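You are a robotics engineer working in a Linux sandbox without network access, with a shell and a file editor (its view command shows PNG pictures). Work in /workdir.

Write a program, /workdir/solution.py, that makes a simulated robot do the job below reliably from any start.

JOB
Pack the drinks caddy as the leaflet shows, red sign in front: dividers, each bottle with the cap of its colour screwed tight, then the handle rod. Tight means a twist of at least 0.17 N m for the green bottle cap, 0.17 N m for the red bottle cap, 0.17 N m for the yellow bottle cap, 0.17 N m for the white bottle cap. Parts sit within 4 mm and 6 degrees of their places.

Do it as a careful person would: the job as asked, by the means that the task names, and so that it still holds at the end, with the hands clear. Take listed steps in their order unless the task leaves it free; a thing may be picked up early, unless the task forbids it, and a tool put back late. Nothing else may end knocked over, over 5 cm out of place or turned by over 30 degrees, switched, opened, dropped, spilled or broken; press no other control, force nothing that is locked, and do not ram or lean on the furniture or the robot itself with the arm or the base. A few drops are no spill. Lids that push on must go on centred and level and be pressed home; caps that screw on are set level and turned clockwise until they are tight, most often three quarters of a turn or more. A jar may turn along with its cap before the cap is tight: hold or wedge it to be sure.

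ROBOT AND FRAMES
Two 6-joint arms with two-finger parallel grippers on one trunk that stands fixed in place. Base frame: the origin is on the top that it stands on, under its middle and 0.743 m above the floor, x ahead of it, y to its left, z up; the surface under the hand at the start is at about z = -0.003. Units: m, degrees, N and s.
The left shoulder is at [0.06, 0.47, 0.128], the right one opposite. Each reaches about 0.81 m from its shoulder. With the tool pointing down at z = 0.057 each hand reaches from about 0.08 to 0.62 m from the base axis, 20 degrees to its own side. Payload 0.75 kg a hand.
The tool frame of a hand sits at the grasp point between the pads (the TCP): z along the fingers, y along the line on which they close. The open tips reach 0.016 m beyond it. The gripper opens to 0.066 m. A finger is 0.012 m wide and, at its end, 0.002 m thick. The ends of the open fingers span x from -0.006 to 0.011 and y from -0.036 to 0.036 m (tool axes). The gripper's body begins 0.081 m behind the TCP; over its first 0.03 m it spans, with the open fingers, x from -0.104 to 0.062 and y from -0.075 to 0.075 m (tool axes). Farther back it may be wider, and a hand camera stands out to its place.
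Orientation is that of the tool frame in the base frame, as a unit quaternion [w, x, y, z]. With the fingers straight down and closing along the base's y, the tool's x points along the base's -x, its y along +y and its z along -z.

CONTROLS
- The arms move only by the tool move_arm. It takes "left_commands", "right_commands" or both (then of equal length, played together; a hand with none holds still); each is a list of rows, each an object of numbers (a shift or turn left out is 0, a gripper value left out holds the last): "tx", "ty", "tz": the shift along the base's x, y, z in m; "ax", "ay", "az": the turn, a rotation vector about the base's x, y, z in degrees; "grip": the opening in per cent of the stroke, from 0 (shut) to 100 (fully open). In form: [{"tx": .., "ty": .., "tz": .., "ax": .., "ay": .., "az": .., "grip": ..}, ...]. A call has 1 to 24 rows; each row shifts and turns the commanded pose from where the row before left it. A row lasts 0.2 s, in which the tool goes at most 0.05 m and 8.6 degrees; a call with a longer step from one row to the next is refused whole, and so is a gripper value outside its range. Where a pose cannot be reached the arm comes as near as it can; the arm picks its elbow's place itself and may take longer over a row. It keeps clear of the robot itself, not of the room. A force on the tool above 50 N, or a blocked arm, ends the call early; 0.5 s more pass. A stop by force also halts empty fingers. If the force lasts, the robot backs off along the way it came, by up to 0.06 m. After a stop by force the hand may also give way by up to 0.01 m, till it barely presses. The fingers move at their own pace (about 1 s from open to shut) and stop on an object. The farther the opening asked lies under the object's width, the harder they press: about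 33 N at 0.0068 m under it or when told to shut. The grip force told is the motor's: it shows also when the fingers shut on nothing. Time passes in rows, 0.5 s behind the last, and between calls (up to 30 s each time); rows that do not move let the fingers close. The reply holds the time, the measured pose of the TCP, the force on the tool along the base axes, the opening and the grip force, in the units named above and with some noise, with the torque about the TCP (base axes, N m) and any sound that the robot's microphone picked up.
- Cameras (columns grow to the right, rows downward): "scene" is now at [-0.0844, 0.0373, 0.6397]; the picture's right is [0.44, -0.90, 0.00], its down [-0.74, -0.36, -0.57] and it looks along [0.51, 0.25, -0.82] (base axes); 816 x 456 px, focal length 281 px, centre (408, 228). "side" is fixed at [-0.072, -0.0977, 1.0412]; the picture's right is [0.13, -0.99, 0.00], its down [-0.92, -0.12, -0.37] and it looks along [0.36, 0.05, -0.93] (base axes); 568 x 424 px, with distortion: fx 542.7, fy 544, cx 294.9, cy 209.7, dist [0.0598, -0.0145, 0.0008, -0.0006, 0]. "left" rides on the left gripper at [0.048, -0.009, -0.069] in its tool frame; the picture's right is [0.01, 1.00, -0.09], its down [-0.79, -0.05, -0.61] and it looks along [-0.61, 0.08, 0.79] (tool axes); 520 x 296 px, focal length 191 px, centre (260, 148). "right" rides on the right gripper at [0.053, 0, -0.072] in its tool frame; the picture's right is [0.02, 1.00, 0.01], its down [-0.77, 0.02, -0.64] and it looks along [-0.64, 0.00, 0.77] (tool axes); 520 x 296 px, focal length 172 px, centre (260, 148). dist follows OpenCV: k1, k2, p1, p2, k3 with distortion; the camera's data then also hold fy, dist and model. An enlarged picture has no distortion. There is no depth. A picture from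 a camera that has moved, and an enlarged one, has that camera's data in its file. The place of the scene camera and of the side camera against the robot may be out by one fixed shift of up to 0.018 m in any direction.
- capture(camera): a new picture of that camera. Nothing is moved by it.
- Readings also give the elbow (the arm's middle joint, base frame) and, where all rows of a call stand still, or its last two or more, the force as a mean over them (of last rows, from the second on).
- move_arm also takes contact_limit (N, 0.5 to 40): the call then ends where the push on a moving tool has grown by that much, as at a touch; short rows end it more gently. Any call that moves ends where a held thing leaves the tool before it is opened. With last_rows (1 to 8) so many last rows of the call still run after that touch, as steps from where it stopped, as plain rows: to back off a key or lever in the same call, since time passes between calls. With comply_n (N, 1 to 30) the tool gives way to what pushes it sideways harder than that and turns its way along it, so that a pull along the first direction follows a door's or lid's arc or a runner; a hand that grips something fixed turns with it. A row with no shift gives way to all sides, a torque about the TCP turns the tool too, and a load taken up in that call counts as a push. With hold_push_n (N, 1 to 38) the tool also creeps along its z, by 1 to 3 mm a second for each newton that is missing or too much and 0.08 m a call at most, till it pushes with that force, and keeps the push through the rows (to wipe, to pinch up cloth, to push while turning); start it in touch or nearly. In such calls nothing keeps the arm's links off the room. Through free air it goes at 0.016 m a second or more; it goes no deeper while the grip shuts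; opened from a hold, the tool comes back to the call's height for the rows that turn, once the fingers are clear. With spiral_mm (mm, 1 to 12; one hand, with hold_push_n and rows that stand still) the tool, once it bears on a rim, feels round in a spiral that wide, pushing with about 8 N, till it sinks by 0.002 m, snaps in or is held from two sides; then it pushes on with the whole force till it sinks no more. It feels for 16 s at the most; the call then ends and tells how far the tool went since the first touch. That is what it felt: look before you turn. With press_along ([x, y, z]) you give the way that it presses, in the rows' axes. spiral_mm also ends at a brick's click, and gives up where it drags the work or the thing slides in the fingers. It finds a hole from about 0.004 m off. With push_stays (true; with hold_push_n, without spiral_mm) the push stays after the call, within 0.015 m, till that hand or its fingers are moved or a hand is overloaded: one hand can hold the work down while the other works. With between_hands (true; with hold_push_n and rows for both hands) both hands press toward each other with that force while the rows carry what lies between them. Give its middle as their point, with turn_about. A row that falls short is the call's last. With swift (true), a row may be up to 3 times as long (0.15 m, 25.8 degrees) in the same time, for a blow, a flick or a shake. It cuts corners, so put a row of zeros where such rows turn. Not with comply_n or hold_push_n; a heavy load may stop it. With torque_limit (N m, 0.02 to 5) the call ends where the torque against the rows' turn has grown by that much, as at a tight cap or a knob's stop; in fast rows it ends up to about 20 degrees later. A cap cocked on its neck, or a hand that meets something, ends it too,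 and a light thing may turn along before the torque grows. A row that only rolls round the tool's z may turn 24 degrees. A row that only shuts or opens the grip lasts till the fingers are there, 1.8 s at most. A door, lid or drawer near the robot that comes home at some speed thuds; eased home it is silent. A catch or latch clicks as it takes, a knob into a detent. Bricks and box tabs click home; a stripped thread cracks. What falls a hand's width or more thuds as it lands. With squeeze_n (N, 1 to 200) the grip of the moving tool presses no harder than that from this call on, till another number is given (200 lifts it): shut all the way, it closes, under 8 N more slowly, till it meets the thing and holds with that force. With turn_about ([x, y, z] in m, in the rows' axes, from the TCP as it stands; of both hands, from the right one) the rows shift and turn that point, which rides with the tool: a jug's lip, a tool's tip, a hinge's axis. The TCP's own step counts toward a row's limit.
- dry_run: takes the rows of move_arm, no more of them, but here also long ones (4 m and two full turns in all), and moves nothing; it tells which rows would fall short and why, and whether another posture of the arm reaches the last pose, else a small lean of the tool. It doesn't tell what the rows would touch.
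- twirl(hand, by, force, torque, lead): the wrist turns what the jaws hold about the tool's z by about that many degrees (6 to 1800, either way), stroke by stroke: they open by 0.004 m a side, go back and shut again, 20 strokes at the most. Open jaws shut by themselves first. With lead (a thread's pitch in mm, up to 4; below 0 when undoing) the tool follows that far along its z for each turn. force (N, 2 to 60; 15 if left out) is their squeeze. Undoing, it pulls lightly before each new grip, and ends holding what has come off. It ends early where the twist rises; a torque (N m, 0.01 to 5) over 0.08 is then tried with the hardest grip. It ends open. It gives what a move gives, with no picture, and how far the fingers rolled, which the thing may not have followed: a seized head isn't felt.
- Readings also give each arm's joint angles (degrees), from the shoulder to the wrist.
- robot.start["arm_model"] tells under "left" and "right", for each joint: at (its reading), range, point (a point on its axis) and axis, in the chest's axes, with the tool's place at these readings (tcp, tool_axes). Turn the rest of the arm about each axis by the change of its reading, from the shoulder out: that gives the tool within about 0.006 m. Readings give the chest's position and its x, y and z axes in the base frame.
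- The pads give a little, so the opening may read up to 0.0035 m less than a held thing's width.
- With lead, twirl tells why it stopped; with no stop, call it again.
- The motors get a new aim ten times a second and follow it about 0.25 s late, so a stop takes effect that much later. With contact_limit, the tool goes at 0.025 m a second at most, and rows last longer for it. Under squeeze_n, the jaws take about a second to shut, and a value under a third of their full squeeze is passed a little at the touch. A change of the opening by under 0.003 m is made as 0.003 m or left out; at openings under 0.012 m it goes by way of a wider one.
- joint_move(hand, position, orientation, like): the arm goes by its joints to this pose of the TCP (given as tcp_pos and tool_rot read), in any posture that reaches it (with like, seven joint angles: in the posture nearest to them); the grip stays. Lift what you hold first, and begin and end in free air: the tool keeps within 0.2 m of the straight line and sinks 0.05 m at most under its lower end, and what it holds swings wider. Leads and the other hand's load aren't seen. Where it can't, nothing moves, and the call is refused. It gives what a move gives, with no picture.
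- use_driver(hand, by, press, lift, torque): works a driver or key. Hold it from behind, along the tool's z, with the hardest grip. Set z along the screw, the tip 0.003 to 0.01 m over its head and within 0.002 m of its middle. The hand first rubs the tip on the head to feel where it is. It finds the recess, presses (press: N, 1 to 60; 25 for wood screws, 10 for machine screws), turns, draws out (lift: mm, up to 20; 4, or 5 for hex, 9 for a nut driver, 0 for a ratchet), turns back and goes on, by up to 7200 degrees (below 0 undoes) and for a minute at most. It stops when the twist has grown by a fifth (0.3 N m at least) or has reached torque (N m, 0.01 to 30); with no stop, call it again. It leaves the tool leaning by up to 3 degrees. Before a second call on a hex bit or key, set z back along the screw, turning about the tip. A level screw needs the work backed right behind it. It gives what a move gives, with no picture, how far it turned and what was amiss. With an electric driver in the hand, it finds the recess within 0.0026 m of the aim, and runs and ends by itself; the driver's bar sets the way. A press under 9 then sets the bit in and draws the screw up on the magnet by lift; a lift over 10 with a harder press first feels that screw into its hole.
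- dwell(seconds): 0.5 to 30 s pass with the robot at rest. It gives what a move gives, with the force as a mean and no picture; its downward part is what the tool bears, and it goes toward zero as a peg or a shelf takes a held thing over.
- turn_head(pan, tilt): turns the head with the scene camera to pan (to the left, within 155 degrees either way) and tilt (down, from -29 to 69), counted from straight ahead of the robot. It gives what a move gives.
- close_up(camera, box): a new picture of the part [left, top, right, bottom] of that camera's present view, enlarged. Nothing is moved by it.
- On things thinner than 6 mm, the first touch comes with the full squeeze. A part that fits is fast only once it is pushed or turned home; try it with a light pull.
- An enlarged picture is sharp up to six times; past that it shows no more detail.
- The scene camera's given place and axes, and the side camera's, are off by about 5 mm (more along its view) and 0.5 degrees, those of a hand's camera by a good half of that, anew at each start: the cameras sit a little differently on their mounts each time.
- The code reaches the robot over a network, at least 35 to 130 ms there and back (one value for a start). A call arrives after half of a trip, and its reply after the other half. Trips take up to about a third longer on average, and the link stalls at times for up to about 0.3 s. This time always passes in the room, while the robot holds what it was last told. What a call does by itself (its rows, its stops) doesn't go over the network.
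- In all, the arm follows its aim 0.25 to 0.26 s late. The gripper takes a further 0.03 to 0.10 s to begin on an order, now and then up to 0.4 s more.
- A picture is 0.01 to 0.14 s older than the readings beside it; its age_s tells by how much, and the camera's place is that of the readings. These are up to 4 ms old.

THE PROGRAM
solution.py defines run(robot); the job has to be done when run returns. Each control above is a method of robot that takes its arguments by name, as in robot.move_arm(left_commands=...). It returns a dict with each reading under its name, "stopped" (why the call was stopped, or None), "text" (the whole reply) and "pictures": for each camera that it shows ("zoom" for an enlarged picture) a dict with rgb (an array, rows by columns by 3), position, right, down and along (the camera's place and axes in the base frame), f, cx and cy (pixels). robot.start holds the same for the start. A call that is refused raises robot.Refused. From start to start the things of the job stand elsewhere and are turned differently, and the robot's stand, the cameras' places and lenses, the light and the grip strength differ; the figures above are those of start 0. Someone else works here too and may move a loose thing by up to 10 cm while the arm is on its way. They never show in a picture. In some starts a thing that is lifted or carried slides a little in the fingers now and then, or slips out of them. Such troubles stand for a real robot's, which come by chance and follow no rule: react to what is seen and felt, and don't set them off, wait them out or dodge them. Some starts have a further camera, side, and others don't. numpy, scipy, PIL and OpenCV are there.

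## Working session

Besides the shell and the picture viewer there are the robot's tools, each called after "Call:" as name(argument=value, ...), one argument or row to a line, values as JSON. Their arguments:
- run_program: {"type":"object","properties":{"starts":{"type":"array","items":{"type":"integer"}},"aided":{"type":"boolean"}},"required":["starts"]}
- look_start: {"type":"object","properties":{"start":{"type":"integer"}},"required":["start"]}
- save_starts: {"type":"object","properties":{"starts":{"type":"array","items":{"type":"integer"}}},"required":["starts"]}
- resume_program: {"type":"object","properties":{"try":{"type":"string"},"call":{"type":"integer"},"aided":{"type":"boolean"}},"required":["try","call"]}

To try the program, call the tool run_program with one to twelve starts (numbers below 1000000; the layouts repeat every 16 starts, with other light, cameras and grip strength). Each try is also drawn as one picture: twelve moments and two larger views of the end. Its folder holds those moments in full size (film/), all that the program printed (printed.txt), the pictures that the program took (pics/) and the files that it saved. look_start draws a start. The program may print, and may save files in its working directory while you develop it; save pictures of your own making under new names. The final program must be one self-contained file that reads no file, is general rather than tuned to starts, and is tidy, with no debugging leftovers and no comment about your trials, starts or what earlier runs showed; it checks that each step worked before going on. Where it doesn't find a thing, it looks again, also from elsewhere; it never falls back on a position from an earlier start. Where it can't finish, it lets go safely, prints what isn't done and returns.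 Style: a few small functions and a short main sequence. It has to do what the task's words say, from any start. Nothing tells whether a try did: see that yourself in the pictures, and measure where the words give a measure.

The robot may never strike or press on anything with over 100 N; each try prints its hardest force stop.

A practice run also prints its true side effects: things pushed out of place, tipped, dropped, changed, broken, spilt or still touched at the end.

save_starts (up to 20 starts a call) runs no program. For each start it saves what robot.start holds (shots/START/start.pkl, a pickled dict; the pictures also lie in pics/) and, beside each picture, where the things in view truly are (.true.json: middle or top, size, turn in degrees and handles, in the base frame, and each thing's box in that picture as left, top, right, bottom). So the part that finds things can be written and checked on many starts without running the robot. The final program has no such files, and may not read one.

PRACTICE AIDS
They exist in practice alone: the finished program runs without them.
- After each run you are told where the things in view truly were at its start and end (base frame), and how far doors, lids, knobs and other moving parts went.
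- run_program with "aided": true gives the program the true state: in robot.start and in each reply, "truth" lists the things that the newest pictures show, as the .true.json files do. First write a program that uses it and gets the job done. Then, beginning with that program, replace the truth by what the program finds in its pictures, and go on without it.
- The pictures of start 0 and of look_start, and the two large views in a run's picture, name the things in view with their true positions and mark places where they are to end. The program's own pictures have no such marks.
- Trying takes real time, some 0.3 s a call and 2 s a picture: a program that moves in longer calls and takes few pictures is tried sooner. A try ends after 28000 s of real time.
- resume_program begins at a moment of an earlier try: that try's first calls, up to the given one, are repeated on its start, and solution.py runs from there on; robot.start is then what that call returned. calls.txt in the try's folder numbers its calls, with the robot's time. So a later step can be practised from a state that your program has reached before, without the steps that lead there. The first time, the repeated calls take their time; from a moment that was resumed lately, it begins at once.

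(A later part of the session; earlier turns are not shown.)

```bash
cd /workdir; python3 -c "
import numpy, scipy, cv2, PIL; print(numpy.__version__, scipy.__version__, cv2.__version__, PIL.__version__)
import pkgutil; print([m.name for m in pkgutil.iter_modules() if 'site-packages' in str(m.module_finder)])
"
python3 - <<'E'
import json,pickle,glob
import numpy as np
for s in range(16):
    d=pickle.load(open(f'shots/{s}/start.pkl','rb'))
    th={}
    for f in glob.glob(f'shots/{s}/pics/*.true.json'):
        for t in json.load(open(f))['things']: th[t['name']]=t
    print('---',s,list(d['pictures']),d['left_tcp_pos'],d['right_tcp_pos'],d['head pan, tilt'],[ (c,p['f'],p['rgb'].shape[:2]) for c,p in d['pictures'].items()])
    for n,t in th.items():
        print('   ',n,t['centre'],t['size'],t['yaw'],t['tilt'],t['foot_top_z'])
E
```

```text
2.3.5 1.16.1 4.12.0 12.3.0
['OpenGL', 'PIL', 'absl', 'etils', 'fsspec', 'glfw', 'importlib_resources', 'mujoco', 'numpy', 'scipy', 'typing_extensions', 'zipp']
--- 0 ['scene', 'right', 'left', 'side'] [0.3397, 0.0927, 0.2431] [0.3141, -0.1597, 0.2425] [26.3, 55.1] [('scene', 280.9, (456, 816)), ('right', 172.0, (296, 520)), ('left', 191.3, (296, 520)), ('side', 542.7, (424, 568))]
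    drinks caddy [0.231, -0.067, 0.096] [0.141, 0.117, 0.198] -118.0 0 [-0.003, 0.195]
    long pale divider [0.345, 0.263, 0.04] [0.121, 0.005, 0.067] -127.0 0 [0.007, 0.074]
    short dark divider [0.341, 0.192, 0.04] [0.101, 0.005, 0.067] 177.0 0 [0.007, 0.074]
    cane juice bottle [0.503, -0.119, 0.065] [0.051, 0.041, 0.126] 55.0 0 [0.002, 0.128]
    rose drink bottle [0.494, -0.048, 0.065] [0.051, 0.041, 0.126] -9.0 0 [0.002, 0.128]
    turmeric drink bottle [0.416, -0.023, 0.065] [0.051, 0.041, 0.126] -97.0 0 [0.002, 0.128]
    coconut milk bottle [0.413, -0.117, 0.065] [0.051, 0.041, 0.126] 61.0 0 [0.002, 0.128]
    handle rod [0.349, 0.334, 0.025] [0.17, 0.014, 0.014] 177.0 0 [0.018, 0.032]
    green bottle cap [0.314, 0.108, 0.016] [0.036, 0.036, 0.018] 149.0 0 [0.007, 0.025]
    red bottle cap [0.423, 0.136, 0.016] [0.036, 0.036, 0.018] 68.0 0 [0.007, 0.025]
    yellow bottle cap [0.364, 0.12, 0.016] [0.036, 0.036, 0.018] -163.0 0 [0.007, 0.025]
    white bottle cap [0.254, 0.117, 0.016] [0.036, 0.036, 0.018] 6.0 0 [0.007, 0.025]
    divider board [0.343, 0.228, 0.01] [0.254, 0.294, 0.026] -3.0 0 [-0.003, 0.023]
    bottle tray [0.454, -0.08, 0.004] [0.17, 0.17, 0.014] -99.0 0 [-0.003, 0.011]
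    packed snack box [0.699, 0.188, 0.171] [0.167, 0.115, 0.057] -90.0 0 [0.143, 0.2]
--- 1 ['scene', 'right', 'left', 'side'] [0.3453, 0.0702, 0.2426] [0.3113, -0.1657, 0.2442] [5.5, 51.5] [('scene', 362.3, (456, 816)), ('right', 199.2, (296, 520)), ('left', 199.3, (296, 520)), ('side', 562.8, (424, 568))]
    drinks caddy [0.206, -0.065, 0.099] [0.149, 0.123, 0.208] -76.0 0 [-0.005, 0.203]
    long pale divider [0.256, 0.25, 0.041] [0.128, 0.005, 0.071] -47.0 0 [0.006, 0.076]
    short dark divider [0.27, 0.174, 0.041] [0.106, 0.005, 0.071] -178.0 0 [0.006, 0.076]
    cane juice bottle [0.45, -0.132, 0.066] [0.053, 0.043, 0.132] -124.0 0 [0.0, 0.133]
    rose drink bottle [0.432, -0.022, 0.066] [0.053, 0.043, 0.132] 8.0 0 [0.0, 0.133]
    turmeric drink bottle [0.366, -0.117, 0.066] [0.053, 0.043, 0.132] 117.0 0 [0.0, 0.133]
    coconut milk bottle [0.364, -0.042, 0.066] [0.053, 0.043, 0.132] -84.0 0 [0.0, 0.133]
    handle rod [0.263, 0.323, 0.025] [0.178, 0.014, 0.014] -178.0 0 [0.017, 0.032]
    green bottle cap [0.308, 0.107, 0.015] [0.037, 0.037, 0.019] 113.0 0 [0.006, 0.025]
    red bottle cap [0.252, 0.109, 0.015] [0.037, 0.037, 0.019] -36.0 0 [0.006, 0.025]
    yellow bottle cap [0.192, 0.106, 0.015] [0.037, 0.037, 0.019] 157.0 0 [0.006, 0.025]
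    white bottle cap [0.374, 0.1, 0.015] [0.037, 0.037, 0.019] -162.0 0 [0.006, 0.025]
    bottle tray [0.406, -0.09, 0.002] [0.177, 0.177, 0.015] -82.0 0 [-0.005, 0.01]
    divider board [0.268, 0.211, 0.009] [0.267, 0.31, 0.028] 2.0 0 [-0.005, 0.023]
    packed snack box [0.627, 0.208, 0.17] [0.165, 0.125, 0.059] -98.0 0 [0.141, 0.2]
--- 2 ['scene', 'right', 'left', 'side'] [0.2707, 0.0997, 0.28] [0.3447, -0.2347, 0.2628] [10.4, 59.8] [('scene', 352.2, (456, 816)), ('right', 203.1, (296, 520)), ('left', 185.0, (296, 520)), ('side', 568.4, (424, 568))]
    drinks caddy [0.189, -0.062, 0.089] [0.14, 0.116, 0.197] -85.0 0 [-0.01, 0.188]
    long pale divider [0.262, 0.282, 0.034] [0.121, 0.005, 0.067] 177.0 0 [0.001, 0.067]
    short dark divider [0.264, 0.192, 0.034] [0.101, 0.005, 0.067] 74.0 0 [0.001, 0.067]
    cane juice bottle [0.369, -0.019, 0.058] [0.051, 0.04, 0.125] -98.0 0 [-0.005, 0.121]
    rose drink bottle [0.411, -0.107, 0.058] [0.051, 0.04, 0.125] -123.0 0 [-0.005, 0.121]
    turmeric drink bottle [0.43, -0.035, 0.058] [0.051, 0.04, 0.125] 15.0 0 [-0.005, 0.121]
    coconut milk bottle [0.351, -0.1, 0.058] [0.051, 0.04, 0.125] -97.0 0 [-0.005, 0.121]
    handle rod [0.268, 0.336, 0.018] [0.169, 0.014, 0.014] 175.0 0 [0.012, 0.025]
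    green bottle cap [0.336, 0.138, 0.01] [0.035, 0.035, 0.018] 173.0 0 [0.001, 0.019]
    red bottle cap [0.164, 0.118, 0.01] [0.035, 0.035, 0.018] -10.0 0 [0.001, 0.019]
    yellow bottle cap [0.221, 0.127, 0.01] [0.035, 0.035, 0.018] 142.0 0 [0.001, 0.019]
    white bottle cap [0.275, 0.122, 0.01] [0.035, 0.035, 0.018] -66.0 0 [0.001, 0.019]
    divider board [0.258, 0.23, 0.004] [0.253, 0.293, 0.026] -5.0 0 [-0.01, 0.017]
    bottle tray [0.396, -0.064, -0.003] [0.159, 0.159, 0.014] -97.0 0 [-0.01, 0.004]
    leaflet [0.625, -0.197, 0.12] [0.412, 0.189, 0.26] -88.0 0 [-0.01, 0.251]
    packed snack box [0.594, 0.236, 0.213] [0.165, 0.113, 0.051] -81.0 0 [0.188, 0.239]
--- 3 ['scene', 'right', 'left', 'side'] [0.343, 0.0804, 0.2451] [0.2861, -0.2075, 0.303] [10.9, 62.2] [('scene', 358.8, (456, 816)), ('right', 188.5, (296, 520)), ('left', 200.2, (296, 520)), ('side', 510.8, (424, 568))]
    drinks caddy [0.187, -0.064, 0.101] [0.149, 0.123, 0.209] -112.0 0 [-0.003, 0.206]
    long pale divider [0.318, 0.244, 0.043] [0.128, 0.005, 0.071] -146.0 0 [0.008, 0.078]
    short dark divider [0.311, 0.169, 0.043] [0.107, 0.005, 0.071] 75.0 0 [0.008, 0.078]
    cane juice bottle [0.458, -0.074, 0.068] [0.054, 0.043, 0.133] -7.0 0 [0.002, 0.134]
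    rose drink bottle [0.342, -0.13, 0.068] [0.054, 0.043, 0.133] 112.0 0 [0.002, 0.134]
    turmeric drink bottle [0.363, -0.047, 0.068] [0.054, 0.043, 0.133] -143.0 0 [0.002, 0.134]
    coconut milk bottle [0.428, -0.15, 0.068] [0.054, 0.043, 0.133] 130.0 0 [0.002, 0.134]
    handle rod [0.31, 0.316, 0.027] [0.179, 0.014, 0.014] 175.0 0 [0.019, 0.034]
    green bottle cap [0.391, 0.135, 0.017] [0.037, 0.037, 0.019] -135.0 0 [0.008, 0.027]
    red bottle cap [0.207, 0.113, 0.017] [0.037, 0.037, 0.019] 113.0 0 [0.008, 0.027]
    yellow bottle cap [0.267, 0.074, 0.017] [0.037, 0.037, 0.019] 172.0 0 [0.008, 0.027]
    white bottle cap [0.321, 0.09, 0.017] [0.037, 0.037, 0.019] 0.0 0 [0.008, 0.027]
    divider board [0.301, 0.204, 0.011] [0.268, 0.311, 0.028] -5.0 0 [-0.003, 0.025]
    packed snack box [0.654, 0.171, 0.168] [0.158, 0.128, 0.051] -95.0 0 [0.143, 0.194]
    bottle tray [0.403, -0.091, 0.004] [0.179, 0.179, 0.013] -99.0 0 [-0.003, 0.01]
--- 4 ['scene', 'right', 'left', 'side'] [0.3016, 0.1844, 0.284] [0.2766, -0.0818, 0.2683] [7.3, 48.8] [('scene', 281.6, (456, 816)), ('right', 175.8, (296, 520)), ('left', 197.7, (296, 520)), ('side', 492.9, (424, 568))]
    drinks caddy [0.233, -0.001, 0.087] [0.13, 0.108, 0.182] -91.0 0 [-0.005, 0.178]
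    long pale divider [0.252, 0.296, 0.036] [0.112, 0.005, 0.062] -174.0 0 [0.005, 0.067]
    short dark divider [0.258, 0.23, 0.036] [0.093, 0.005, 0.062] 99.0 0 [0.005, 0.067]
    cane juice bottle [0.393, -0.082, 0.058] [0.047, 0.037, 0.116] 5.0 0 [0.0, 0.116]
    rose drink bottle [0.454, -0.054, 0.058] [0.047, 0.037, 0.116] 38.0 0 [0.0, 0.116]
    turmeric drink bottle [0.484, 0.011, 0.058] [0.047, 0.037, 0.116] -94.0 0 [0.0, 0.116]
    coconut milk bottle [0.389, 0.022, 0.058] [0.047, 0.037, 0.116] -129.0 0 [0.0, 0.116]
    handle rod [0.221, 0.353, 0.019] [0.156, 0.013, 0.013] -6.0 7 [0.004, 0.035]
    green bottle cap [0.201, 0.137, 0.013] [0.033, 0.033, 0.017] -11.0 0 [0.005, 0.022]
    red bottle cap [0.33, 0.201, 0.013] [0.033, 0.033, 0.017] -7.0 0 [0.005, 0.022]
    yellow bottle cap [0.29, 0.168, 0.013] [0.033, 0.033, 0.017] -68.0 0 [0.005, 0.022]
    white bottle cap [0.248, 0.151, 0.013] [0.033, 0.033, 0.017] 42.0 0 [0.005, 0.022]
    divider board [0.255, 0.263, 0.008] [0.234, 0.271, 0.024] 6.0 0 [-0.005, 0.02]
    bottle tray [0.425, -0.018, 0.002] [0.182, 0.182, 0.014] -85.0 0 [-0.005, 0.009]
    packed snack box [0.627, 0.278, 0.17] [0.154, 0.117, 0.058] -71.0 0 [0.141, 0.199]
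--- 5 ['scene', 'right', 'left', 'side'] [0.33, 0.1233, 0.2359] [0.3113, -0.1642, 0.236] [2.2, 56.7] [('scene', 366.3, (456, 816)), ('right', 185.5, (296, 520)), ('left', 208.2, (296, 520)), ('side', 435.2, (424, 568))]
    drinks caddy [0.208, -0.042, 0.082] [0.128, 0.106, 0.18] -23.0 0 [-0.008, 0.172]
    long pale divider [0.24, 0.285, 0.032] [0.111, 0.005, 0.061] -172.0 0 [0.001, 0.062]
    short dark divider [0.255, 0.202, 0.032] [0.092, 0.005, 0.061] 141.0 0 [0.001, 0.062]
    cane juice bottle [0.362, 0.011, 0.054] [0.046, 0.037, 0.115] -91.0 0 [-0.003, 0.112]
    rose drink bottle [0.373, -0.065, 0.054] [0.046, 0.037, 0.115] -62.0 0 [-0.003, 0.112]
    turmeric drink bottle [0.438, -0.001, 0.054] [0.046, 0.037, 0.115] -149.0 0 [-0.003, 0.112]
    coconut milk bottle [0.455, -0.089, 0.054] [0.046, 0.037, 0.115] -1.0 0 [-0.003, 0.112]
    handle rod [0.257, 0.332, 0.018] [0.154, 0.012, 0.012] 179.0 0 [0.011, 0.024]
    green bottle cap [0.226, 0.156, 0.01] [0.032, 0.032, 0.017] 124.0 0 [0.001, 0.018]
    red bottle cap [0.322, 0.122, 0.01] [0.032, 0.032, 0.017] 93.0 0 [0.001, 0.018]
    yellow bottle cap [0.173, 0.135, 0.01] [0.032, 0.032, 0.017] -76.0 0 [0.001, 0.018]
    white bottle cap [0.277, 0.117, 0.01] [0.032, 0.032, 0.017] 100.0 0 [0.001, 0.018]
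    divider board [0.256, 0.235, 0.004] [0.231, 0.268, 0.024] -1.0 0 [-0.008, 0.016]
    bottle tray [0.403, -0.032, -0.001] [0.168, 0.168, 0.014] -91.0 0 [-0.008, 0.006]
    packed snack box [0.601, 0.255, 0.165] [0.171, 0.114, 0.054] -88.0 0 [0.138, 0.192]
--- 6 ['scene', 'right', 'left', 'side'] [0.3167, 0.1558, 0.2416] [0.2707, -0.0977, 0.2865] [25.9, 61.5] [('scene', 337.3, (456, 816)), ('right', 196.8, (296, 520)), ('left', 182.5, (296, 520)), ('side', 397.6, (424, 568))]
    drinks caddy [0.229, -0.027, 0.093] [0.142, 0.117, 0.199] 142.0 0 [-0.006, 0.192]
    long pale divider [0.324, 0.283, 0.038] [0.122, 0.005, 0.067] 40.0 0 [0.004, 0.071]
    short dark divider [0.31, 0.208, 0.038] [0.101, 0.005, 0.067] 179.0 0 [0.004, 0.071]
    cane juice bottle [0.417, -0.087, 0.062] [0.051, 0.041, 0.126] 93.0 0 [-0.001, 0.125]
    rose drink bottle [0.487, 0.006, 0.062] [0.051, 0.041, 0.126] -83.0 0 [-0.001, 0.125]
    turmeric drink bottle [0.429, -0.008, 0.062] [0.051, 0.041, 0.126] 89.0 0 [-0.001, 0.125]
    coconut milk bottle [0.483, -0.078, 0.062] [0.051, 0.041, 0.126] -154.0 0 [-0.001, 0.125]
    handle rod [0.311, 0.351, 0.022] [0.17, 0.014, 0.014] 179.0 0 [0.015, 0.029]
    green bottle cap [0.216, 0.149, 0.013] [0.036, 0.036, 0.018] -88.0 0 [0.004, 0.022]
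    red bottle cap [0.27, 0.148, 0.013] [0.036, 0.036, 0.018] 130.0 0 [0.004, 0.022]
    yellow bottle cap [0.394, 0.112, 0.013] [0.036, 0.036, 0.018] 39.0 0 [0.004, 0.022]
    white bottle cap [0.341, 0.147, 0.013] [0.036, 0.036, 0.018] -55.0 0 [0.004, 0.022]
    divider board [0.31, 0.244, 0.007] [0.255, 0.295, 0.026] -1.0 0 [-0.006, 0.02]
    packed snack box [0.649, 0.238, 0.166] [0.153, 0.121, 0.052] -90.0 0 [0.14, 0.192]
    bottle tray [0.455, -0.045, 0.001] [0.158, 0.158, 0.014] -87.0 0 [-0.006, 0.008]
--- 7 ['scene', 'right', 'left', 'side'] [0.3182, 0.1524, 0.2432] [0.3177, -0.1511, 0.2864] [8.5, 61.9] [('scene', 307.2, (456, 816)), ('right', 177.8, (296, 520)), ('left', 175.4, (296, 520)), ('side', 574.1, (424, 568))]
    drinks caddy [0.163, -0.04, 0.092] [0.132, 0.109, 0.185] -57.0 0 [0.0, 0.184]
    long pale divider [0.249, 0.29, 0.04] [0.113, 0.005, 0.063] -180.0 0 [0.009, 0.072]
    short dark divider [0.25, 0.224, 0.04] [0.094, 0.005, 0.063] -180.0 0 [0.009, 0.072]
    cane juice bottle [0.417, -0.046, 0.064] [0.047, 0.038, 0.117] -55.0 0 [0.005, 0.122]
    rose drink bottle [0.394, -0.103, 0.064] [0.047, 0.038, 0.117] -8.0 0 [0.005, 0.122]
    turmeric drink bottle [0.332, -0.007, 0.064] [0.047, 0.038, 0.117] -74.0 0 [0.005, 0.122]
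    coconut milk bottle [0.317, -0.087, 0.064] [0.047, 0.038, 0.117] 61.0 0 [0.005, 0.122]
    handle rod [0.249, 0.357, 0.026] [0.158, 0.013, 0.013] -180.0 0 [0.019, 0.032]
    green bottle cap [0.348, 0.153, 0.018] [0.033, 0.033, 0.017] 126.0 0 [0.009, 0.026]
    red bottle cap [0.297, 0.149, 0.018] [0.033, 0.033, 0.017] -78.0 0 [0.009, 0.026]
    yellow bottle cap [0.146, 0.153, 0.018] [0.033, 0.033, 0.017] -176.0 0 [0.009, 0.026]
    white bottle cap [0.221, 0.17, 0.018] [0.033, 0.033, 0.017] -70.0 0 [0.009, 0.026]
    divider board [0.25, 0.257, 0.012] [0.237, 0.275, 0.025] 0.0 0 [0.0, 0.024]
    packed snack box [0.581, 0.265, 0.173] [0.156, 0.121, 0.055] -79.0 0 [0.146, 0.201]
    bottle tray [0.366, -0.061, 0.007] [0.167, 0.167, 0.015] -96.0 0 [0.0, 0.015]
--- 8 ['scene', 'right', 'left', 'side'] [0.2714, 0.0976, 0.2835] [0.3013, -0.1838, 0.2801] [28.3, 63.7] [('scene', 297.5, (456, 816)), ('right', 196.1, (296, 520)), ('left', 187.2, (296, 520)), ('side', 504.7, (424, 568))]
    drinks caddy [0.196, -0.048, 0.092] [0.133, 0.11, 0.186] -76.0 0 [-0.001, 0.185]
    long pale divider [0.292, 0.277, 0.04] [0.114, 0.005, 0.063] 0.0 0 [0.008, 0.071]
    short dark divider [0.293, 0.211, 0.04] [0.095, 0.005, 0.063] -31.0 0 [0.008, 0.071]
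    cane juice bottle [0.395, -0.1, 0.063] [0.048, 0.038, 0.118] 86.0 0 [0.004, 0.122]
    rose drink bottle [0.489, -0.092, 0.063] [0.048, 0.038, 0.118] 28.0 0 [0.004, 0.122]
    turmeric drink bottle [0.488, -0.018, 0.063] [0.048, 0.038, 0.118] 91.0 0 [0.004, 0.122]
    coconut milk bottle [0.391, -0.035, 0.063] [0.048, 0.038, 0.118] -94.0 0 [0.004, 0.122]
    handle rod [0.291, 0.344, 0.025] [0.159, 0.013, 0.013] 1.0 0 [0.019, 0.032]
    green bottle cap [0.316, 0.152, 0.017] [0.033, 0.033, 0.017] 86.0 0 [0.008, 0.025]
    red bottle cap [0.274, 0.127, 0.017] [0.033, 0.033, 0.017] 117.0 0 [0.008, 0.025]
    yellow bottle cap [0.362, 0.155, 0.017] [0.033, 0.033, 0.017] 17.0 0 [0.008, 0.025]
    white bottle cap [0.219, 0.154, 0.017] [0.033, 0.033, 0.017] 134.0 0 [0.008, 0.025]
    divider board [0.292, 0.244, 0.011] [0.238, 0.276, 0.025] 1.0 0 [-0.001, 0.023]
    bottle tray [0.431, -0.062, 0.006] [0.178, 0.178, 0.014] -88.0 0 [-0.001, 0.013]
    leaflet [0.643, -0.135, 0.131] [0.418, 0.192, 0.264] -87.0 0 [-0.001, 0.263]
    packed snack box [0.65, 0.257, 0.224] [0.151, 0.128, 0.053] -85.0 0 [0.197, 0.25]
--- 9 ['scene', 'right', 'left', 'side'] [0.3356, 0.1085, 0.236] [0.3086, -0.1704, 0.2368] [9.4, 59.4] [('scene', 336.9, (456, 816)), ('right', 187.5, (296, 520)), ('left', 199.5, (296, 520)), ('side', 585.6, (424, 568))]
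    drinks caddy [0.261, -0.075, 0.089] [0.139, 0.115, 0.195] -69.0 0 [-0.009, 0.186]
    long pale divider [0.268, 0.274, 0.034] [0.12, 0.005, 0.066] -172.0 0 [0.001, 0.067]
    short dark divider [0.287, 0.207, 0.034] [0.1, 0.005, 0.066] 57.0 0 [0.001, 0.067]
    cane juice bottle [0.402, -0.073, 0.058] [0.05, 0.04, 0.124] 122.0 0 [-0.004, 0.12]
    rose drink bottle [0.456, 0.002, 0.058] [0.05, 0.04, 0.124] 123.0 0 [-0.004, 0.12]
    turmeric drink bottle [0.475, -0.059, 0.058] [0.05, 0.04, 0.124] 17.0 0 [-0.004, 0.12]
    coconut milk bottle [0.373, 0.007, 0.058] [0.05, 0.04, 0.124] -154.0 0 [-0.004, 0.12]
    handle rod [0.258, 0.343, 0.019] [0.167, 0.014, 0.014] -172.0 0 [0.012, 0.026]
    green bottle cap [0.363, 0.131, 0.01] [0.035, 0.035, 0.018] 151.0 0 [0.001, 0.019]
    red bottle cap [0.216, 0.107, 0.01] [0.035, 0.035, 0.018] -2.0 0 [0.001, 0.019]
    yellow bottle cap [0.315, 0.128, 0.01] [0.035, 0.035, 0.018] -70.0 0 [0.001, 0.019]
    white bottle cap [0.261, 0.132, 0.01] [0.035, 0.035, 0.018] 160.0 0 [0.001, 0.019]
    divider board [0.273, 0.239, 0.004] [0.25, 0.29, 0.026] 8.0 0 [-0.009, 0.017]
    bottle tray [0.419, -0.032, -0.002] [0.164, 0.164, 0.015] -75.0 0 [-0.009, 0.006]
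    packed snack box [0.624, 0.274, 0.163] [0.148, 0.12, 0.052] -100.0 0 [0.137, 0.19]
--- 10 ['scene', 'right', 'left', 'side'] [0.3317, 0.1184, 0.2379] [0.3258, -0.134, 0.2378] [26.9, 61.1] [('scene', 301.7, (456, 816)), ('right', 208.1, (296, 520)), ('left', 188.6, (296, 520)), ('side', 479.6, (424, 568))]
    drinks caddy [0.203, -0.025, 0.086] [0.129, 0.107, 0.181] -71.0 0 [-0.005, 0.176]
    long pale divider [0.282, 0.245, 0.035] [0.111, 0.005, 0.061] 179.0 0 [0.005, 0.066]
    short dark divider [0.277, 0.198, 0.035] [0.092, 0.005, 0.061] -142.0 0 [0.005, 0.066]
    cane juice bottle [0.447, -0.032, 0.058] [0.046, 0.037, 0.115] -78.0 0 [0.001, 0.116]
    rose drink bottle [0.376, -0.027, 0.058] [0.046, 0.037, 0.115] 79.0 0 [0.001, 0.116]
    turmeric drink bottle [0.465, -0.104, 0.058] [0.046, 0.037, 0.115] -163.0 0 [0.001, 0.116]
    coconut milk bottle [0.379, -0.104, 0.058] [0.046, 0.037, 0.115] 104.0 0 [0.001, 0.116]
    handle rod [0.264, 0.323, 0.021] [0.155, 0.013, 0.013] 180.0 0 [0.015, 0.027]
    green bottle cap [0.192, 0.109, 0.013] [0.032, 0.032, 0.017] -88.0 0 [0.005, 0.021]
    red bottle cap [0.348, 0.147, 0.013] [0.032, 0.032, 0.017] 40.0 0 [0.005, 0.021]
    yellow bottle cap [0.296, 0.153, 0.013] [0.032, 0.032, 0.017] -81.0 0 [0.005, 0.021]
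    white bottle cap [0.257, 0.11, 0.013] [0.032, 0.032, 0.017] -53.0 0 [0.005, 0.021]
    bottle tray [0.429, -0.074, 0.003] [0.168, 0.168, 0.015] -85.0 0 [-0.005, 0.01]
    divider board [0.264, 0.226, 0.007] [0.232, 0.269, 0.024] 0.0 0 [-0.005, 0.02]
    packed snack box [0.629, 0.266, 0.168] [0.165, 0.115, 0.052] -88.0 0 [0.141, 0.194]
--- 11 ['scene', 'right', 'left', 'side'] [0.3012, 0.185, 0.2444] [0.2751, -0.0869, 0.2771] [7.1, 51.7] [('scene', 334.8, (456, 816)), ('right', 209.1, (296, 520)), ('left', 201.0, (296, 520)), ('side', 495.0, (424, 568))]
    drinks caddy [0.199, -0.02, 0.095] [0.137, 0.113, 0.192] -109.0 0 [-0.001, 0.191]
    long pale divider [0.298, 0.272, 0.041] [0.118, 0.005, 0.065] -169.0 0 [0.009, 0.074]
    short dark divider [0.297, 0.227, 0.041] [0.098, 0.005, 0.065] 158.0 0 [0.009, 0.074]
    cane juice bottle [0.366, 0.001, 0.065] [0.049, 0.039, 0.122] -3.0 0 [0.004, 0.126]
    rose drink bottle [0.37, -0.081, 0.065] [0.049, 0.039, 0.122] -175.0 0 [0.004, 0.126]
    turmeric drink bottle [0.455, -0.053, 0.065] [0.049, 0.039, 0.122] -11.0 0 [0.004, 0.126]
    coconut milk bottle [0.458, 0.03, 0.065] [0.049, 0.039, 0.122] 133.0 0 [0.004, 0.126]
    handle rod [0.281, 0.364, 0.026] [0.165, 0.013, 0.013] -173.0 0 [0.02, 0.033]
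    green bottle cap [0.269, 0.177, 0.018] [0.034, 0.034, 0.018] -125.0 0 [0.009, 0.027]
    red bottle cap [0.243, 0.131, 0.018] [0.034, 0.034, 0.018] -35.0 0 [0.009, 0.027]
    yellow bottle cap [0.342, 0.143, 0.018] [0.034, 0.034, 0.018] -44.0 0 [0.009, 0.027]
    white bottle cap [0.369, 0.182, 0.018] [0.034, 0.034, 0.018] 98.0 0 [0.009, 0.027]
    divider board [0.293, 0.261, 0.012] [0.246, 0.286, 0.026] 7.0 0 [-0.001, 0.025]
    packed snack box [0.623, 0.27, 0.174] [0.165, 0.129, 0.059] -84.0 0 [0.145, 0.203]
    bottle tray [0.425, -0.021, 0.006] [0.175, 0.175, 0.014] -87.0 0 [-0.001, 0.012]
--- 12 ['scene', 'right', 'left', 'side'] [0.3099, 0.169, 0.2425] [0.3208, -0.1461, 0.2421] [20.2, 53.4] [('scene', 286.5, (456, 816)), ('right', 190.5, (296, 520)), ('left', 190.2, (296, 520)), ('side', 568.4, (424, 568))]
    drinks caddy [0.174, -0.051, 0.09] [0.131, 0.109, 0.184] -132.0 0 [-0.002, 0.182]
    long pale divider [0.232, 0.264, 0.038] [0.113, 0.005, 0.062] -167.0 0 [0.007, 0.069]
    short dark divider [0.247, 0.2, 0.038] [0.094, 0.005, 0.062] 51.0 0 [0.007, 0.069]
    cane juice bottle [0.44, -0.003, 0.061] [0.047, 0.038, 0.117] -45.0 0 [0.003, 0.12]
    rose drink bottle [0.368, -0.081, 0.061] [0.047, 0.038, 0.117] -61.0 0 [0.003, 0.12]
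    turmeric drink bottle [0.431, -0.079, 0.061] [0.047, 0.038, 0.117] 33.0 0 [0.003, 0.12]
    coconut milk bottle [0.373, -0.015, 0.061] [0.047, 0.038, 0.117] -85.0 0 [0.003, 0.12]
    handle rod [0.217, 0.329, 0.024] [0.158, 0.013, 0.013] -167.0 0 [0.017, 0.03]
    green bottle cap [0.25, 0.127, 0.015] [0.033, 0.033, 0.017] -106.0 0 [0.007, 0.024]
    red bottle cap [0.285, 0.156, 0.015] [0.033, 0.033, 0.017] -163.0 0 [0.007, 0.024]
    yellow bottle cap [0.346, 0.161, 0.015] [0.033, 0.033, 0.017] 50.0 0 [0.007, 0.024]
    white bottle cap [0.186, 0.133, 0.015] [0.033, 0.033, 0.017] -76.0 0 [0.007, 0.024]
    packed snack box [0.566, 0.25, 0.171] [0.149, 0.112, 0.054] -83.0 0 [0.144, 0.198]
    divider board [0.24, 0.232, 0.01] [0.236, 0.274, 0.025] 13.0 0 [-0.002, 0.022]
    bottle tray [0.403, -0.053, 0.005] [0.157, 0.157, 0.015] -82.0 0 [-0.002, 0.012]
--- 13 ['scene', 'right', 'left', 'side'] [0.2717, 0.0971, 0.2808] [0.3018, -0.1835, 0.278] [-0.1, 54.9] [('scene', 349.4, (456, 816)), ('right', 173.4, (296, 520)), ('left', 185.0, (296, 520)), ('side', 553.2, (424, 568))]
    drinks caddy [0.257, -0.048, 0.091] [0.133, 0.11, 0.187] 98.0 0 [-0.002, 0.184]
    long pale divider [0.278, 0.249, 0.039] [0.114, 0.005, 0.063] 148.0 0 [0.007, 0.07]
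    short dark divider [0.274, 0.182, 0.039] [0.095, 0.005, 0.063] 177.0 0 [0.007, 0.07]
    cane juice bottle [0.39, -0.105, 0.062] [0.048, 0.038, 0.119] -160.0 0 [0.003, 0.121]
    rose drink bottle [0.472, -0.112, 0.062] [0.048, 0.038, 0.119] -135.0 0 [0.003, 0.121]
    turmeric drink bottle [0.488, -0.043, 0.062] [0.048, 0.038, 0.119] -39.0 0 [0.003, 0.121]
    coconut milk bottle [0.422, -0.035, 0.062] [0.048, 0.038, 0.119] 1.0 0 [0.003, 0.121]
    handle rod [0.281, 0.316, 0.024] [0.16, 0.013, 0.013] 177.0 0 [0.018, 0.031]
    green bottle cap [0.303, 0.128, 0.016] [0.033, 0.033, 0.017] -159.0 0 [0.007, 0.024]
    red bottle cap [0.249, 0.128, 0.016] [0.033, 0.033, 0.017] -8.0 0 [0.007, 0.024]
    yellow bottle cap [0.347, 0.099, 0.016] [0.033, 0.033, 0.017] -142.0 0 [0.007, 0.024]
    white bottle cap [0.2, 0.104, 0.016] [0.033, 0.033, 0.017] -126.0 0 [0.007, 0.024]
    divider board [0.276, 0.216, 0.01] [0.239, 0.277, 0.025] -3.0 0 [-0.002, 0.023]
    bottle tray [0.438, -0.069, 0.005] [0.159, 0.159, 0.014] -108.0 0 [-0.002, 0.011]
    packed snack box [0.645, 0.212, 0.171] [0.157, 0.119, 0.055] -86.0 0 [0.144, 0.199]
--- 14 ['scene', 'right', 'left', 'side'] [0.3432, 0.081, 0.2404] [0.2753, -0.2222, 0.3303] [14.5, 55.0] [('scene', 315.0, (456, 816)), ('right', 193.1, (296, 520)), ('left', 181.8, (296, 520)), ('side', 585.6, (424, 568))]
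    drinks caddy [0.184, -0.022, 0.094] [0.142, 0.117, 0.199] -99.0 0 [-0.005, 0.194]
    long pale divider [0.285, 0.261, 0.038] [0.122, 0.005, 0.067] 179.0 0 [0.005, 0.072]
    short dark divider [0.29, 0.203, 0.038] [0.102, 0.005, 0.067] 179.0 0 [0.005, 0.072]
    cane juice bottle [0.414, -0.181, 0.063] [0.051, 0.041, 0.127] 159.0 0 [-0.001, 0.126]
    rose drink bottle [0.341, -0.073, 0.063] [0.051, 0.041, 0.127] 82.0 0 [-0.001, 0.126]
    turmeric drink bottle [0.425, -0.095, 0.063] [0.051, 0.041, 0.127] -85.0 0 [-0.001, 0.126]
    coconut milk bottle [0.34, -0.164, 0.063] [0.051, 0.041, 0.127] -106.0 0 [-0.001, 0.126]
    handle rod [0.287, 0.332, 0.023] [0.17, 0.014, 0.014] 179.0 0 [0.016, 0.03]
    green bottle cap [0.207, 0.117, 0.014] [0.036, 0.036, 0.018] -13.0 0 [0.005, 0.023]
    red bottle cap [0.377, 0.108, 0.014] [0.036, 0.036, 0.018] -76.0 0 [0.005, 0.023]
    yellow bottle cap [0.269, 0.105, 0.014] [0.036, 0.036, 0.018] -133.0 0 [0.005, 0.023]
    white bottle cap [0.314, 0.139, 0.014] [0.036, 0.036, 0.018] -108.0 0 [0.005, 0.023]
    divider board [0.285, 0.225, 0.008] [0.255, 0.296, 0.027] -1.0 0 [-0.005, 0.021]
    packed snack box [0.623, 0.189, 0.168] [0.173, 0.111, 0.055] -95.0 0 [0.141, 0.196]
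    bottle tray [0.381, -0.118, 0.001] [0.179, 0.179, 0.014] -96.0 0 [-0.005, 0.008]
--- 15 ['scene', 'right', 'left', 'side'] [0.2821, 0.0597, 0.2768] [0.3432, -0.2876, 0.2404] [4.5, 57.4] [('scene', 319.2, (456, 816)), ('right', 209.9, (296, 520)), ('left', 198.4, (296, 520)), ('side', 568.4, (424, 568))]
    drinks caddy [0.151, -0.071, 0.091] [0.143, 0.119, 0.201] 95.0 0 [-0.009, 0.192]
    long pale divider [0.293, 0.222, 0.035] [0.123, 0.005, 0.068] 169.0 0 [0.001, 0.069]
    short dark divider [0.285, 0.14, 0.035] [0.103, 0.005, 0.068] 118.0 0 [0.001, 0.069]
    cane juice bottle [0.449, -0.073, 0.059] [0.052, 0.041, 0.128] 107.0 0 [-0.005, 0.123]
    rose drink bottle [0.345, -0.142, 0.059] [0.052, 0.041, 0.128] -42.0 0 [-0.005, 0.123]
    turmeric drink bottle [0.361, -0.063, 0.059] [0.052, 0.041, 0.128] 105.0 0 [-0.005, 0.123]
    coconut milk bottle [0.43, -0.148, 0.059] [0.052, 0.041, 0.128] 29.0 0 [-0.005, 0.123]
    handle rod [0.306, 0.293, 0.019] [0.172, 0.014, 0.014] -11.0 0 [0.012, 0.026]
    green bottle cap [0.158, 0.115, 0.01] [0.036, 0.036, 0.019] 124.0 0 [0.001, 0.02]
    red bottle cap [0.285, 0.05, 0.01] [0.036, 0.036, 0.019] -55.0 0 [0.001, 0.02]
    yellow bottle cap [0.247, 0.081, 0.01] [0.036, 0.036, 0.019] -22.0 0 [0.001, 0.02]
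    white bottle cap [0.34, 0.075, 0.01] [0.036, 0.036, 0.019] 97.0 0 [0.001, 0.02]
    leaflet [0.59, -0.222, 0.127] [0.431, 0.198, 0.272] -95.0 0 [-0.009, 0.263]
    bottle tray [0.386, -0.114, -0.003] [0.174, 0.174, 0.013] -100.0 0 [-0.009, 0.004]
    divider board [0.286, 0.186, 0.004] [0.258, 0.299, 0.027] -11.0 0 [-0.009, 0.017]
    packed snack box [0.639, 0.139, 0.222] [0.172, 0.125, 0.057] -92.0 0 [0.194, 0.25]
```

```bash
cd /workdir; mkdir -p w; python3 - <<'E'
import pickle,cv2,numpy as np
ims=[]
for s in range(16):
    d=pickle.load(open(f'shots/{s}/start.pkl','rb'))
    ims.append(d['pictures']['side']['rgb'][:,:,::-1])
for k in range(2):
    g=ims[k*8:k*8+8]
    im=np.vstack([np.hstack(g[0:3]),np.hstack(g[3:6]),np.hstack(g[6:8]+[g[0]*0])])
    cv2.imwrite(f'w/side{k}.png',im)
E
```

```text
(no output)
```

View /workdir/w/side0.png

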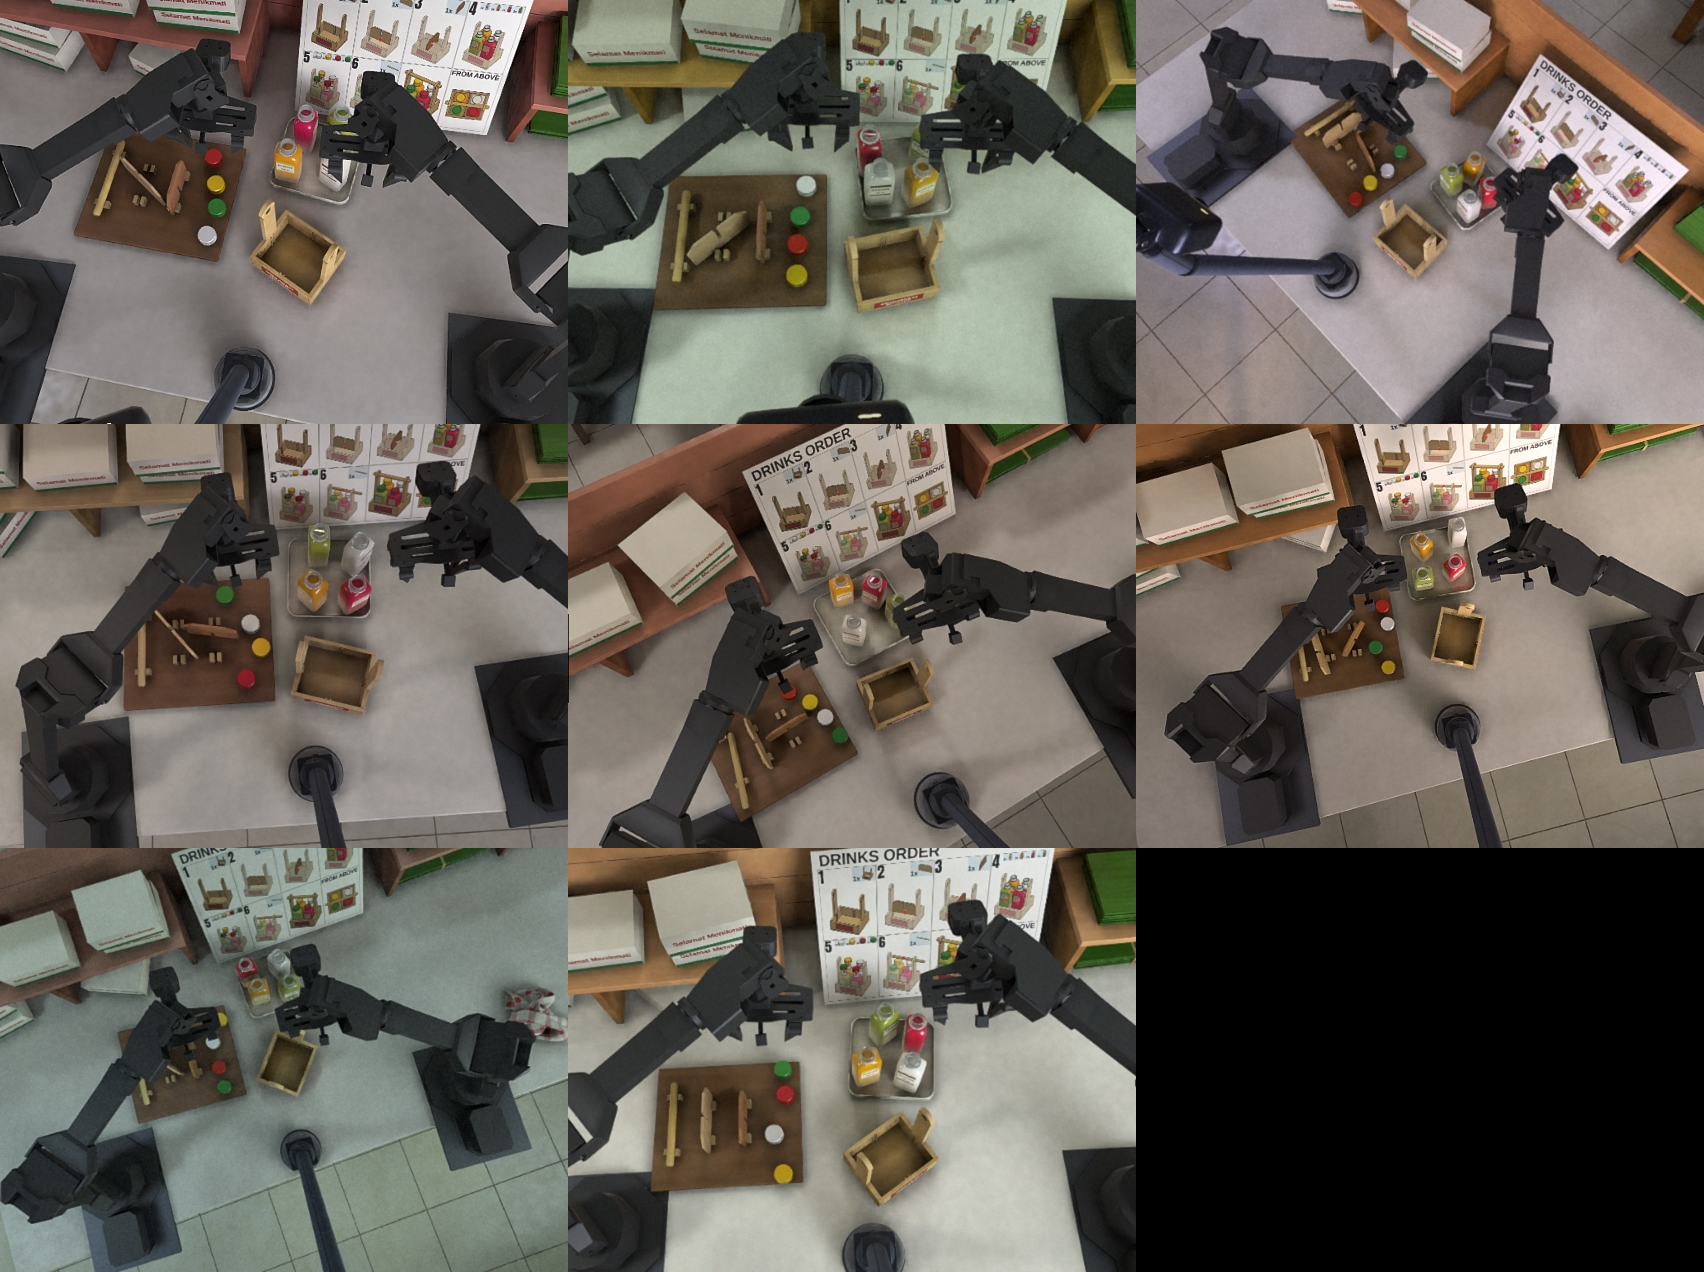

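View /workdir/w/side1.png

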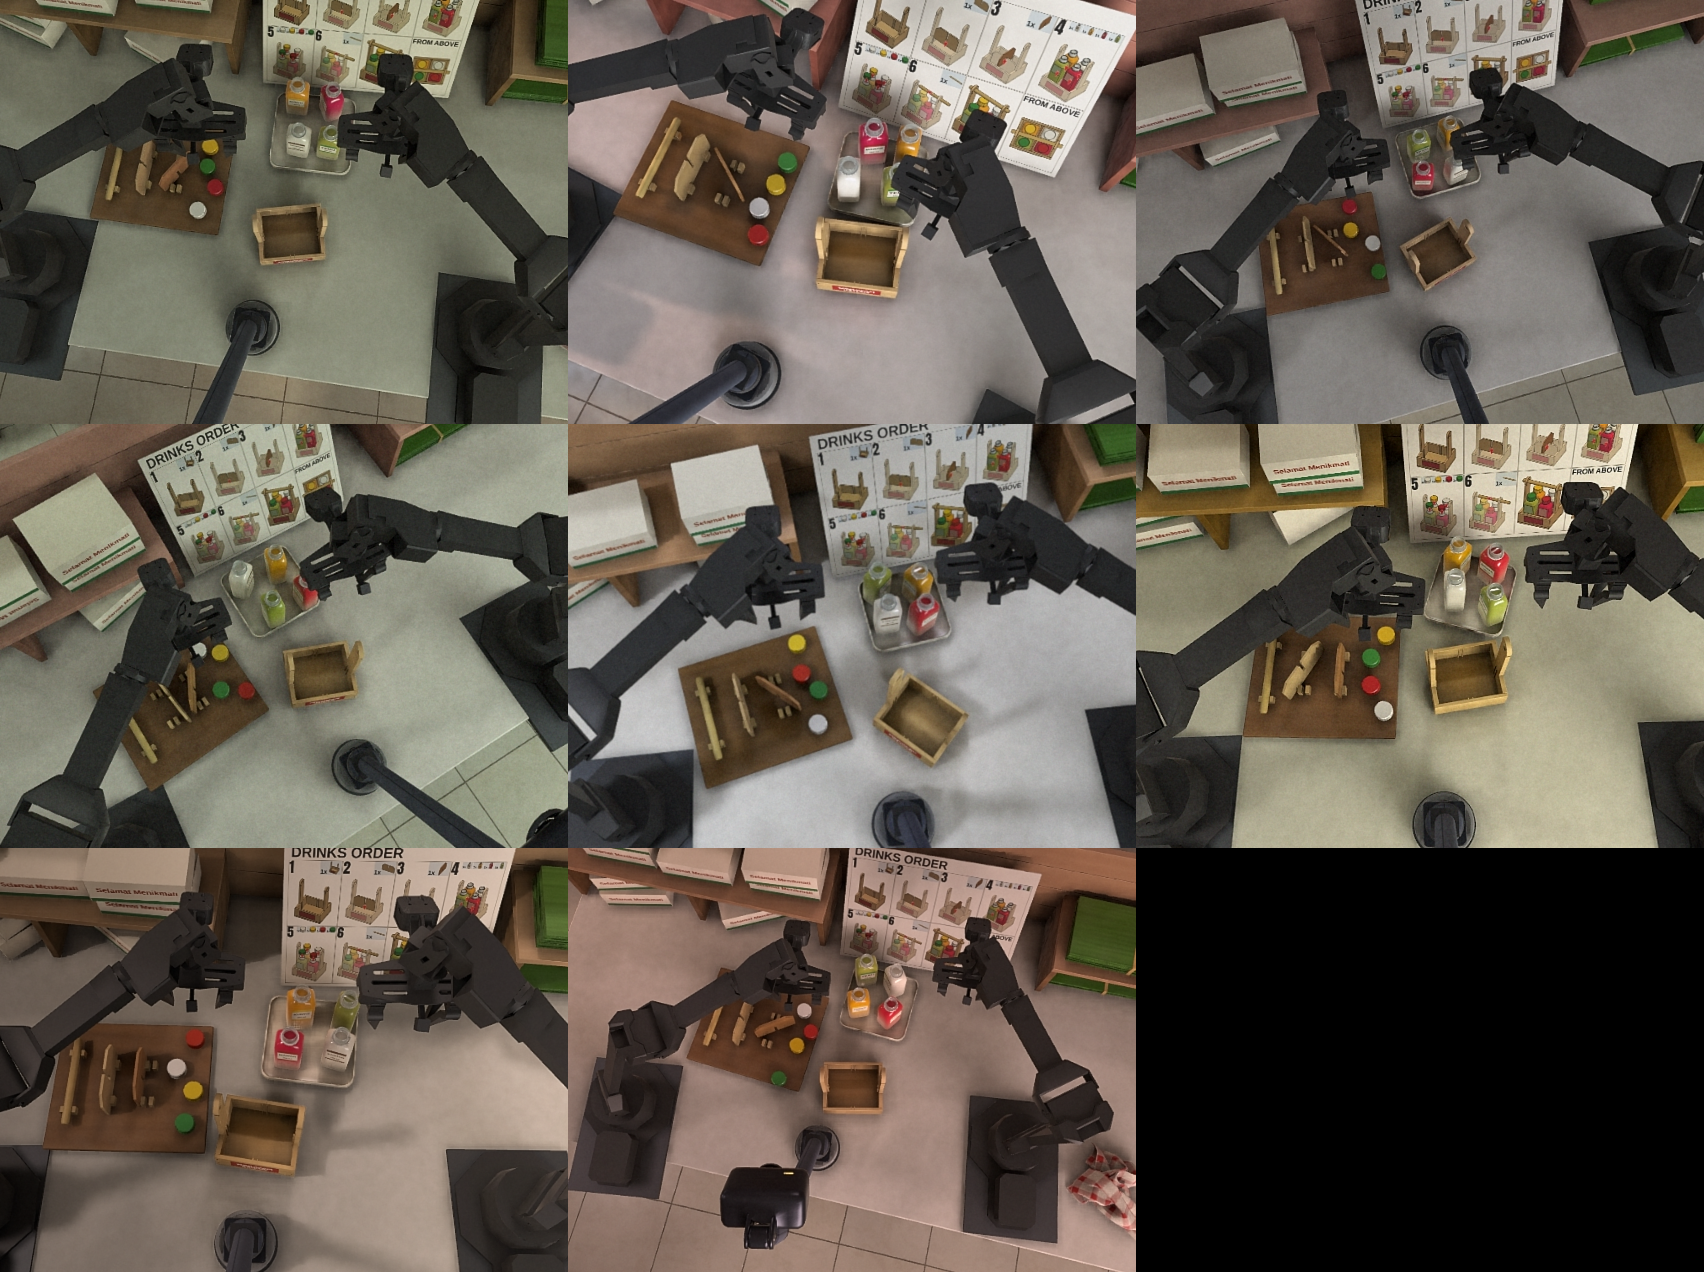

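```bash
cd /workdir; cat > solution.py <<'E'
import numpy as np, pickle, cv2
def save(r,name):
    for c,p in r['pictures'].items():
        print(name,c,{k:(v.shape if k=='rgb' else v) for k,v in p.items()})
def run(robot):
    print(robot.start.keys())
    print([m for m in dir(robot) if not m.startswith('_')])
    print(robot.start.get('truth'))
    r=robot.move_arm(left_commands=[{'ty':0.04,'tz':0.015,'tx':-0.005}]*7,right_commands=[{'ty':-0.04,'tz':0.015}]*7)
    print(r['text']); print(r.keys()); save(r,'move')
    r=robot.turn_head(pan=-10,tilt=50)
    print(r['text']); save(r,'head')
    r=robot.capture(camera='scene'); save(r,'cap'); print(r['text'])
    p=r['pictures']['scene']
    def box(P,h):
        d=np.array(P)-p['position']; z=d@p['along']
        u=p['cx']+p['f']*(d@p['right'])/z; v=p['cy']+p['f']*(d@p['down'])/z
        s=p['f']*h/z
        return [int(u-s),int(v-s),int(u+s),int(v+s)]
    T={t['name']:t for t in robot.start['truth']}
    for n in ['drinks caddy','bottle tray','long pale divider','handle rod','green bottle cap']:
        r=robot.close_up(camera='scene',box=box(T[n]['centre'],0.14)); save(r,n); print(r['text'])
    c=np.array(T['bottle tray']['centre'])
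    r=robot.close_up(camera='scene',box=box(c+[0.22,-0.12,0.12],0.25)); save(r,'leaf')
    r=robot.close_up(camera='scene',box=box(c+[0.22,-0.0,0.12],0.12)); save(r,'leaf')
    r=robot.close_up(camera='scene',box=box(c+[0.22,-0.2,0.12],0.12)); save(r,'leaf')
E
```

```text
(no output)
```

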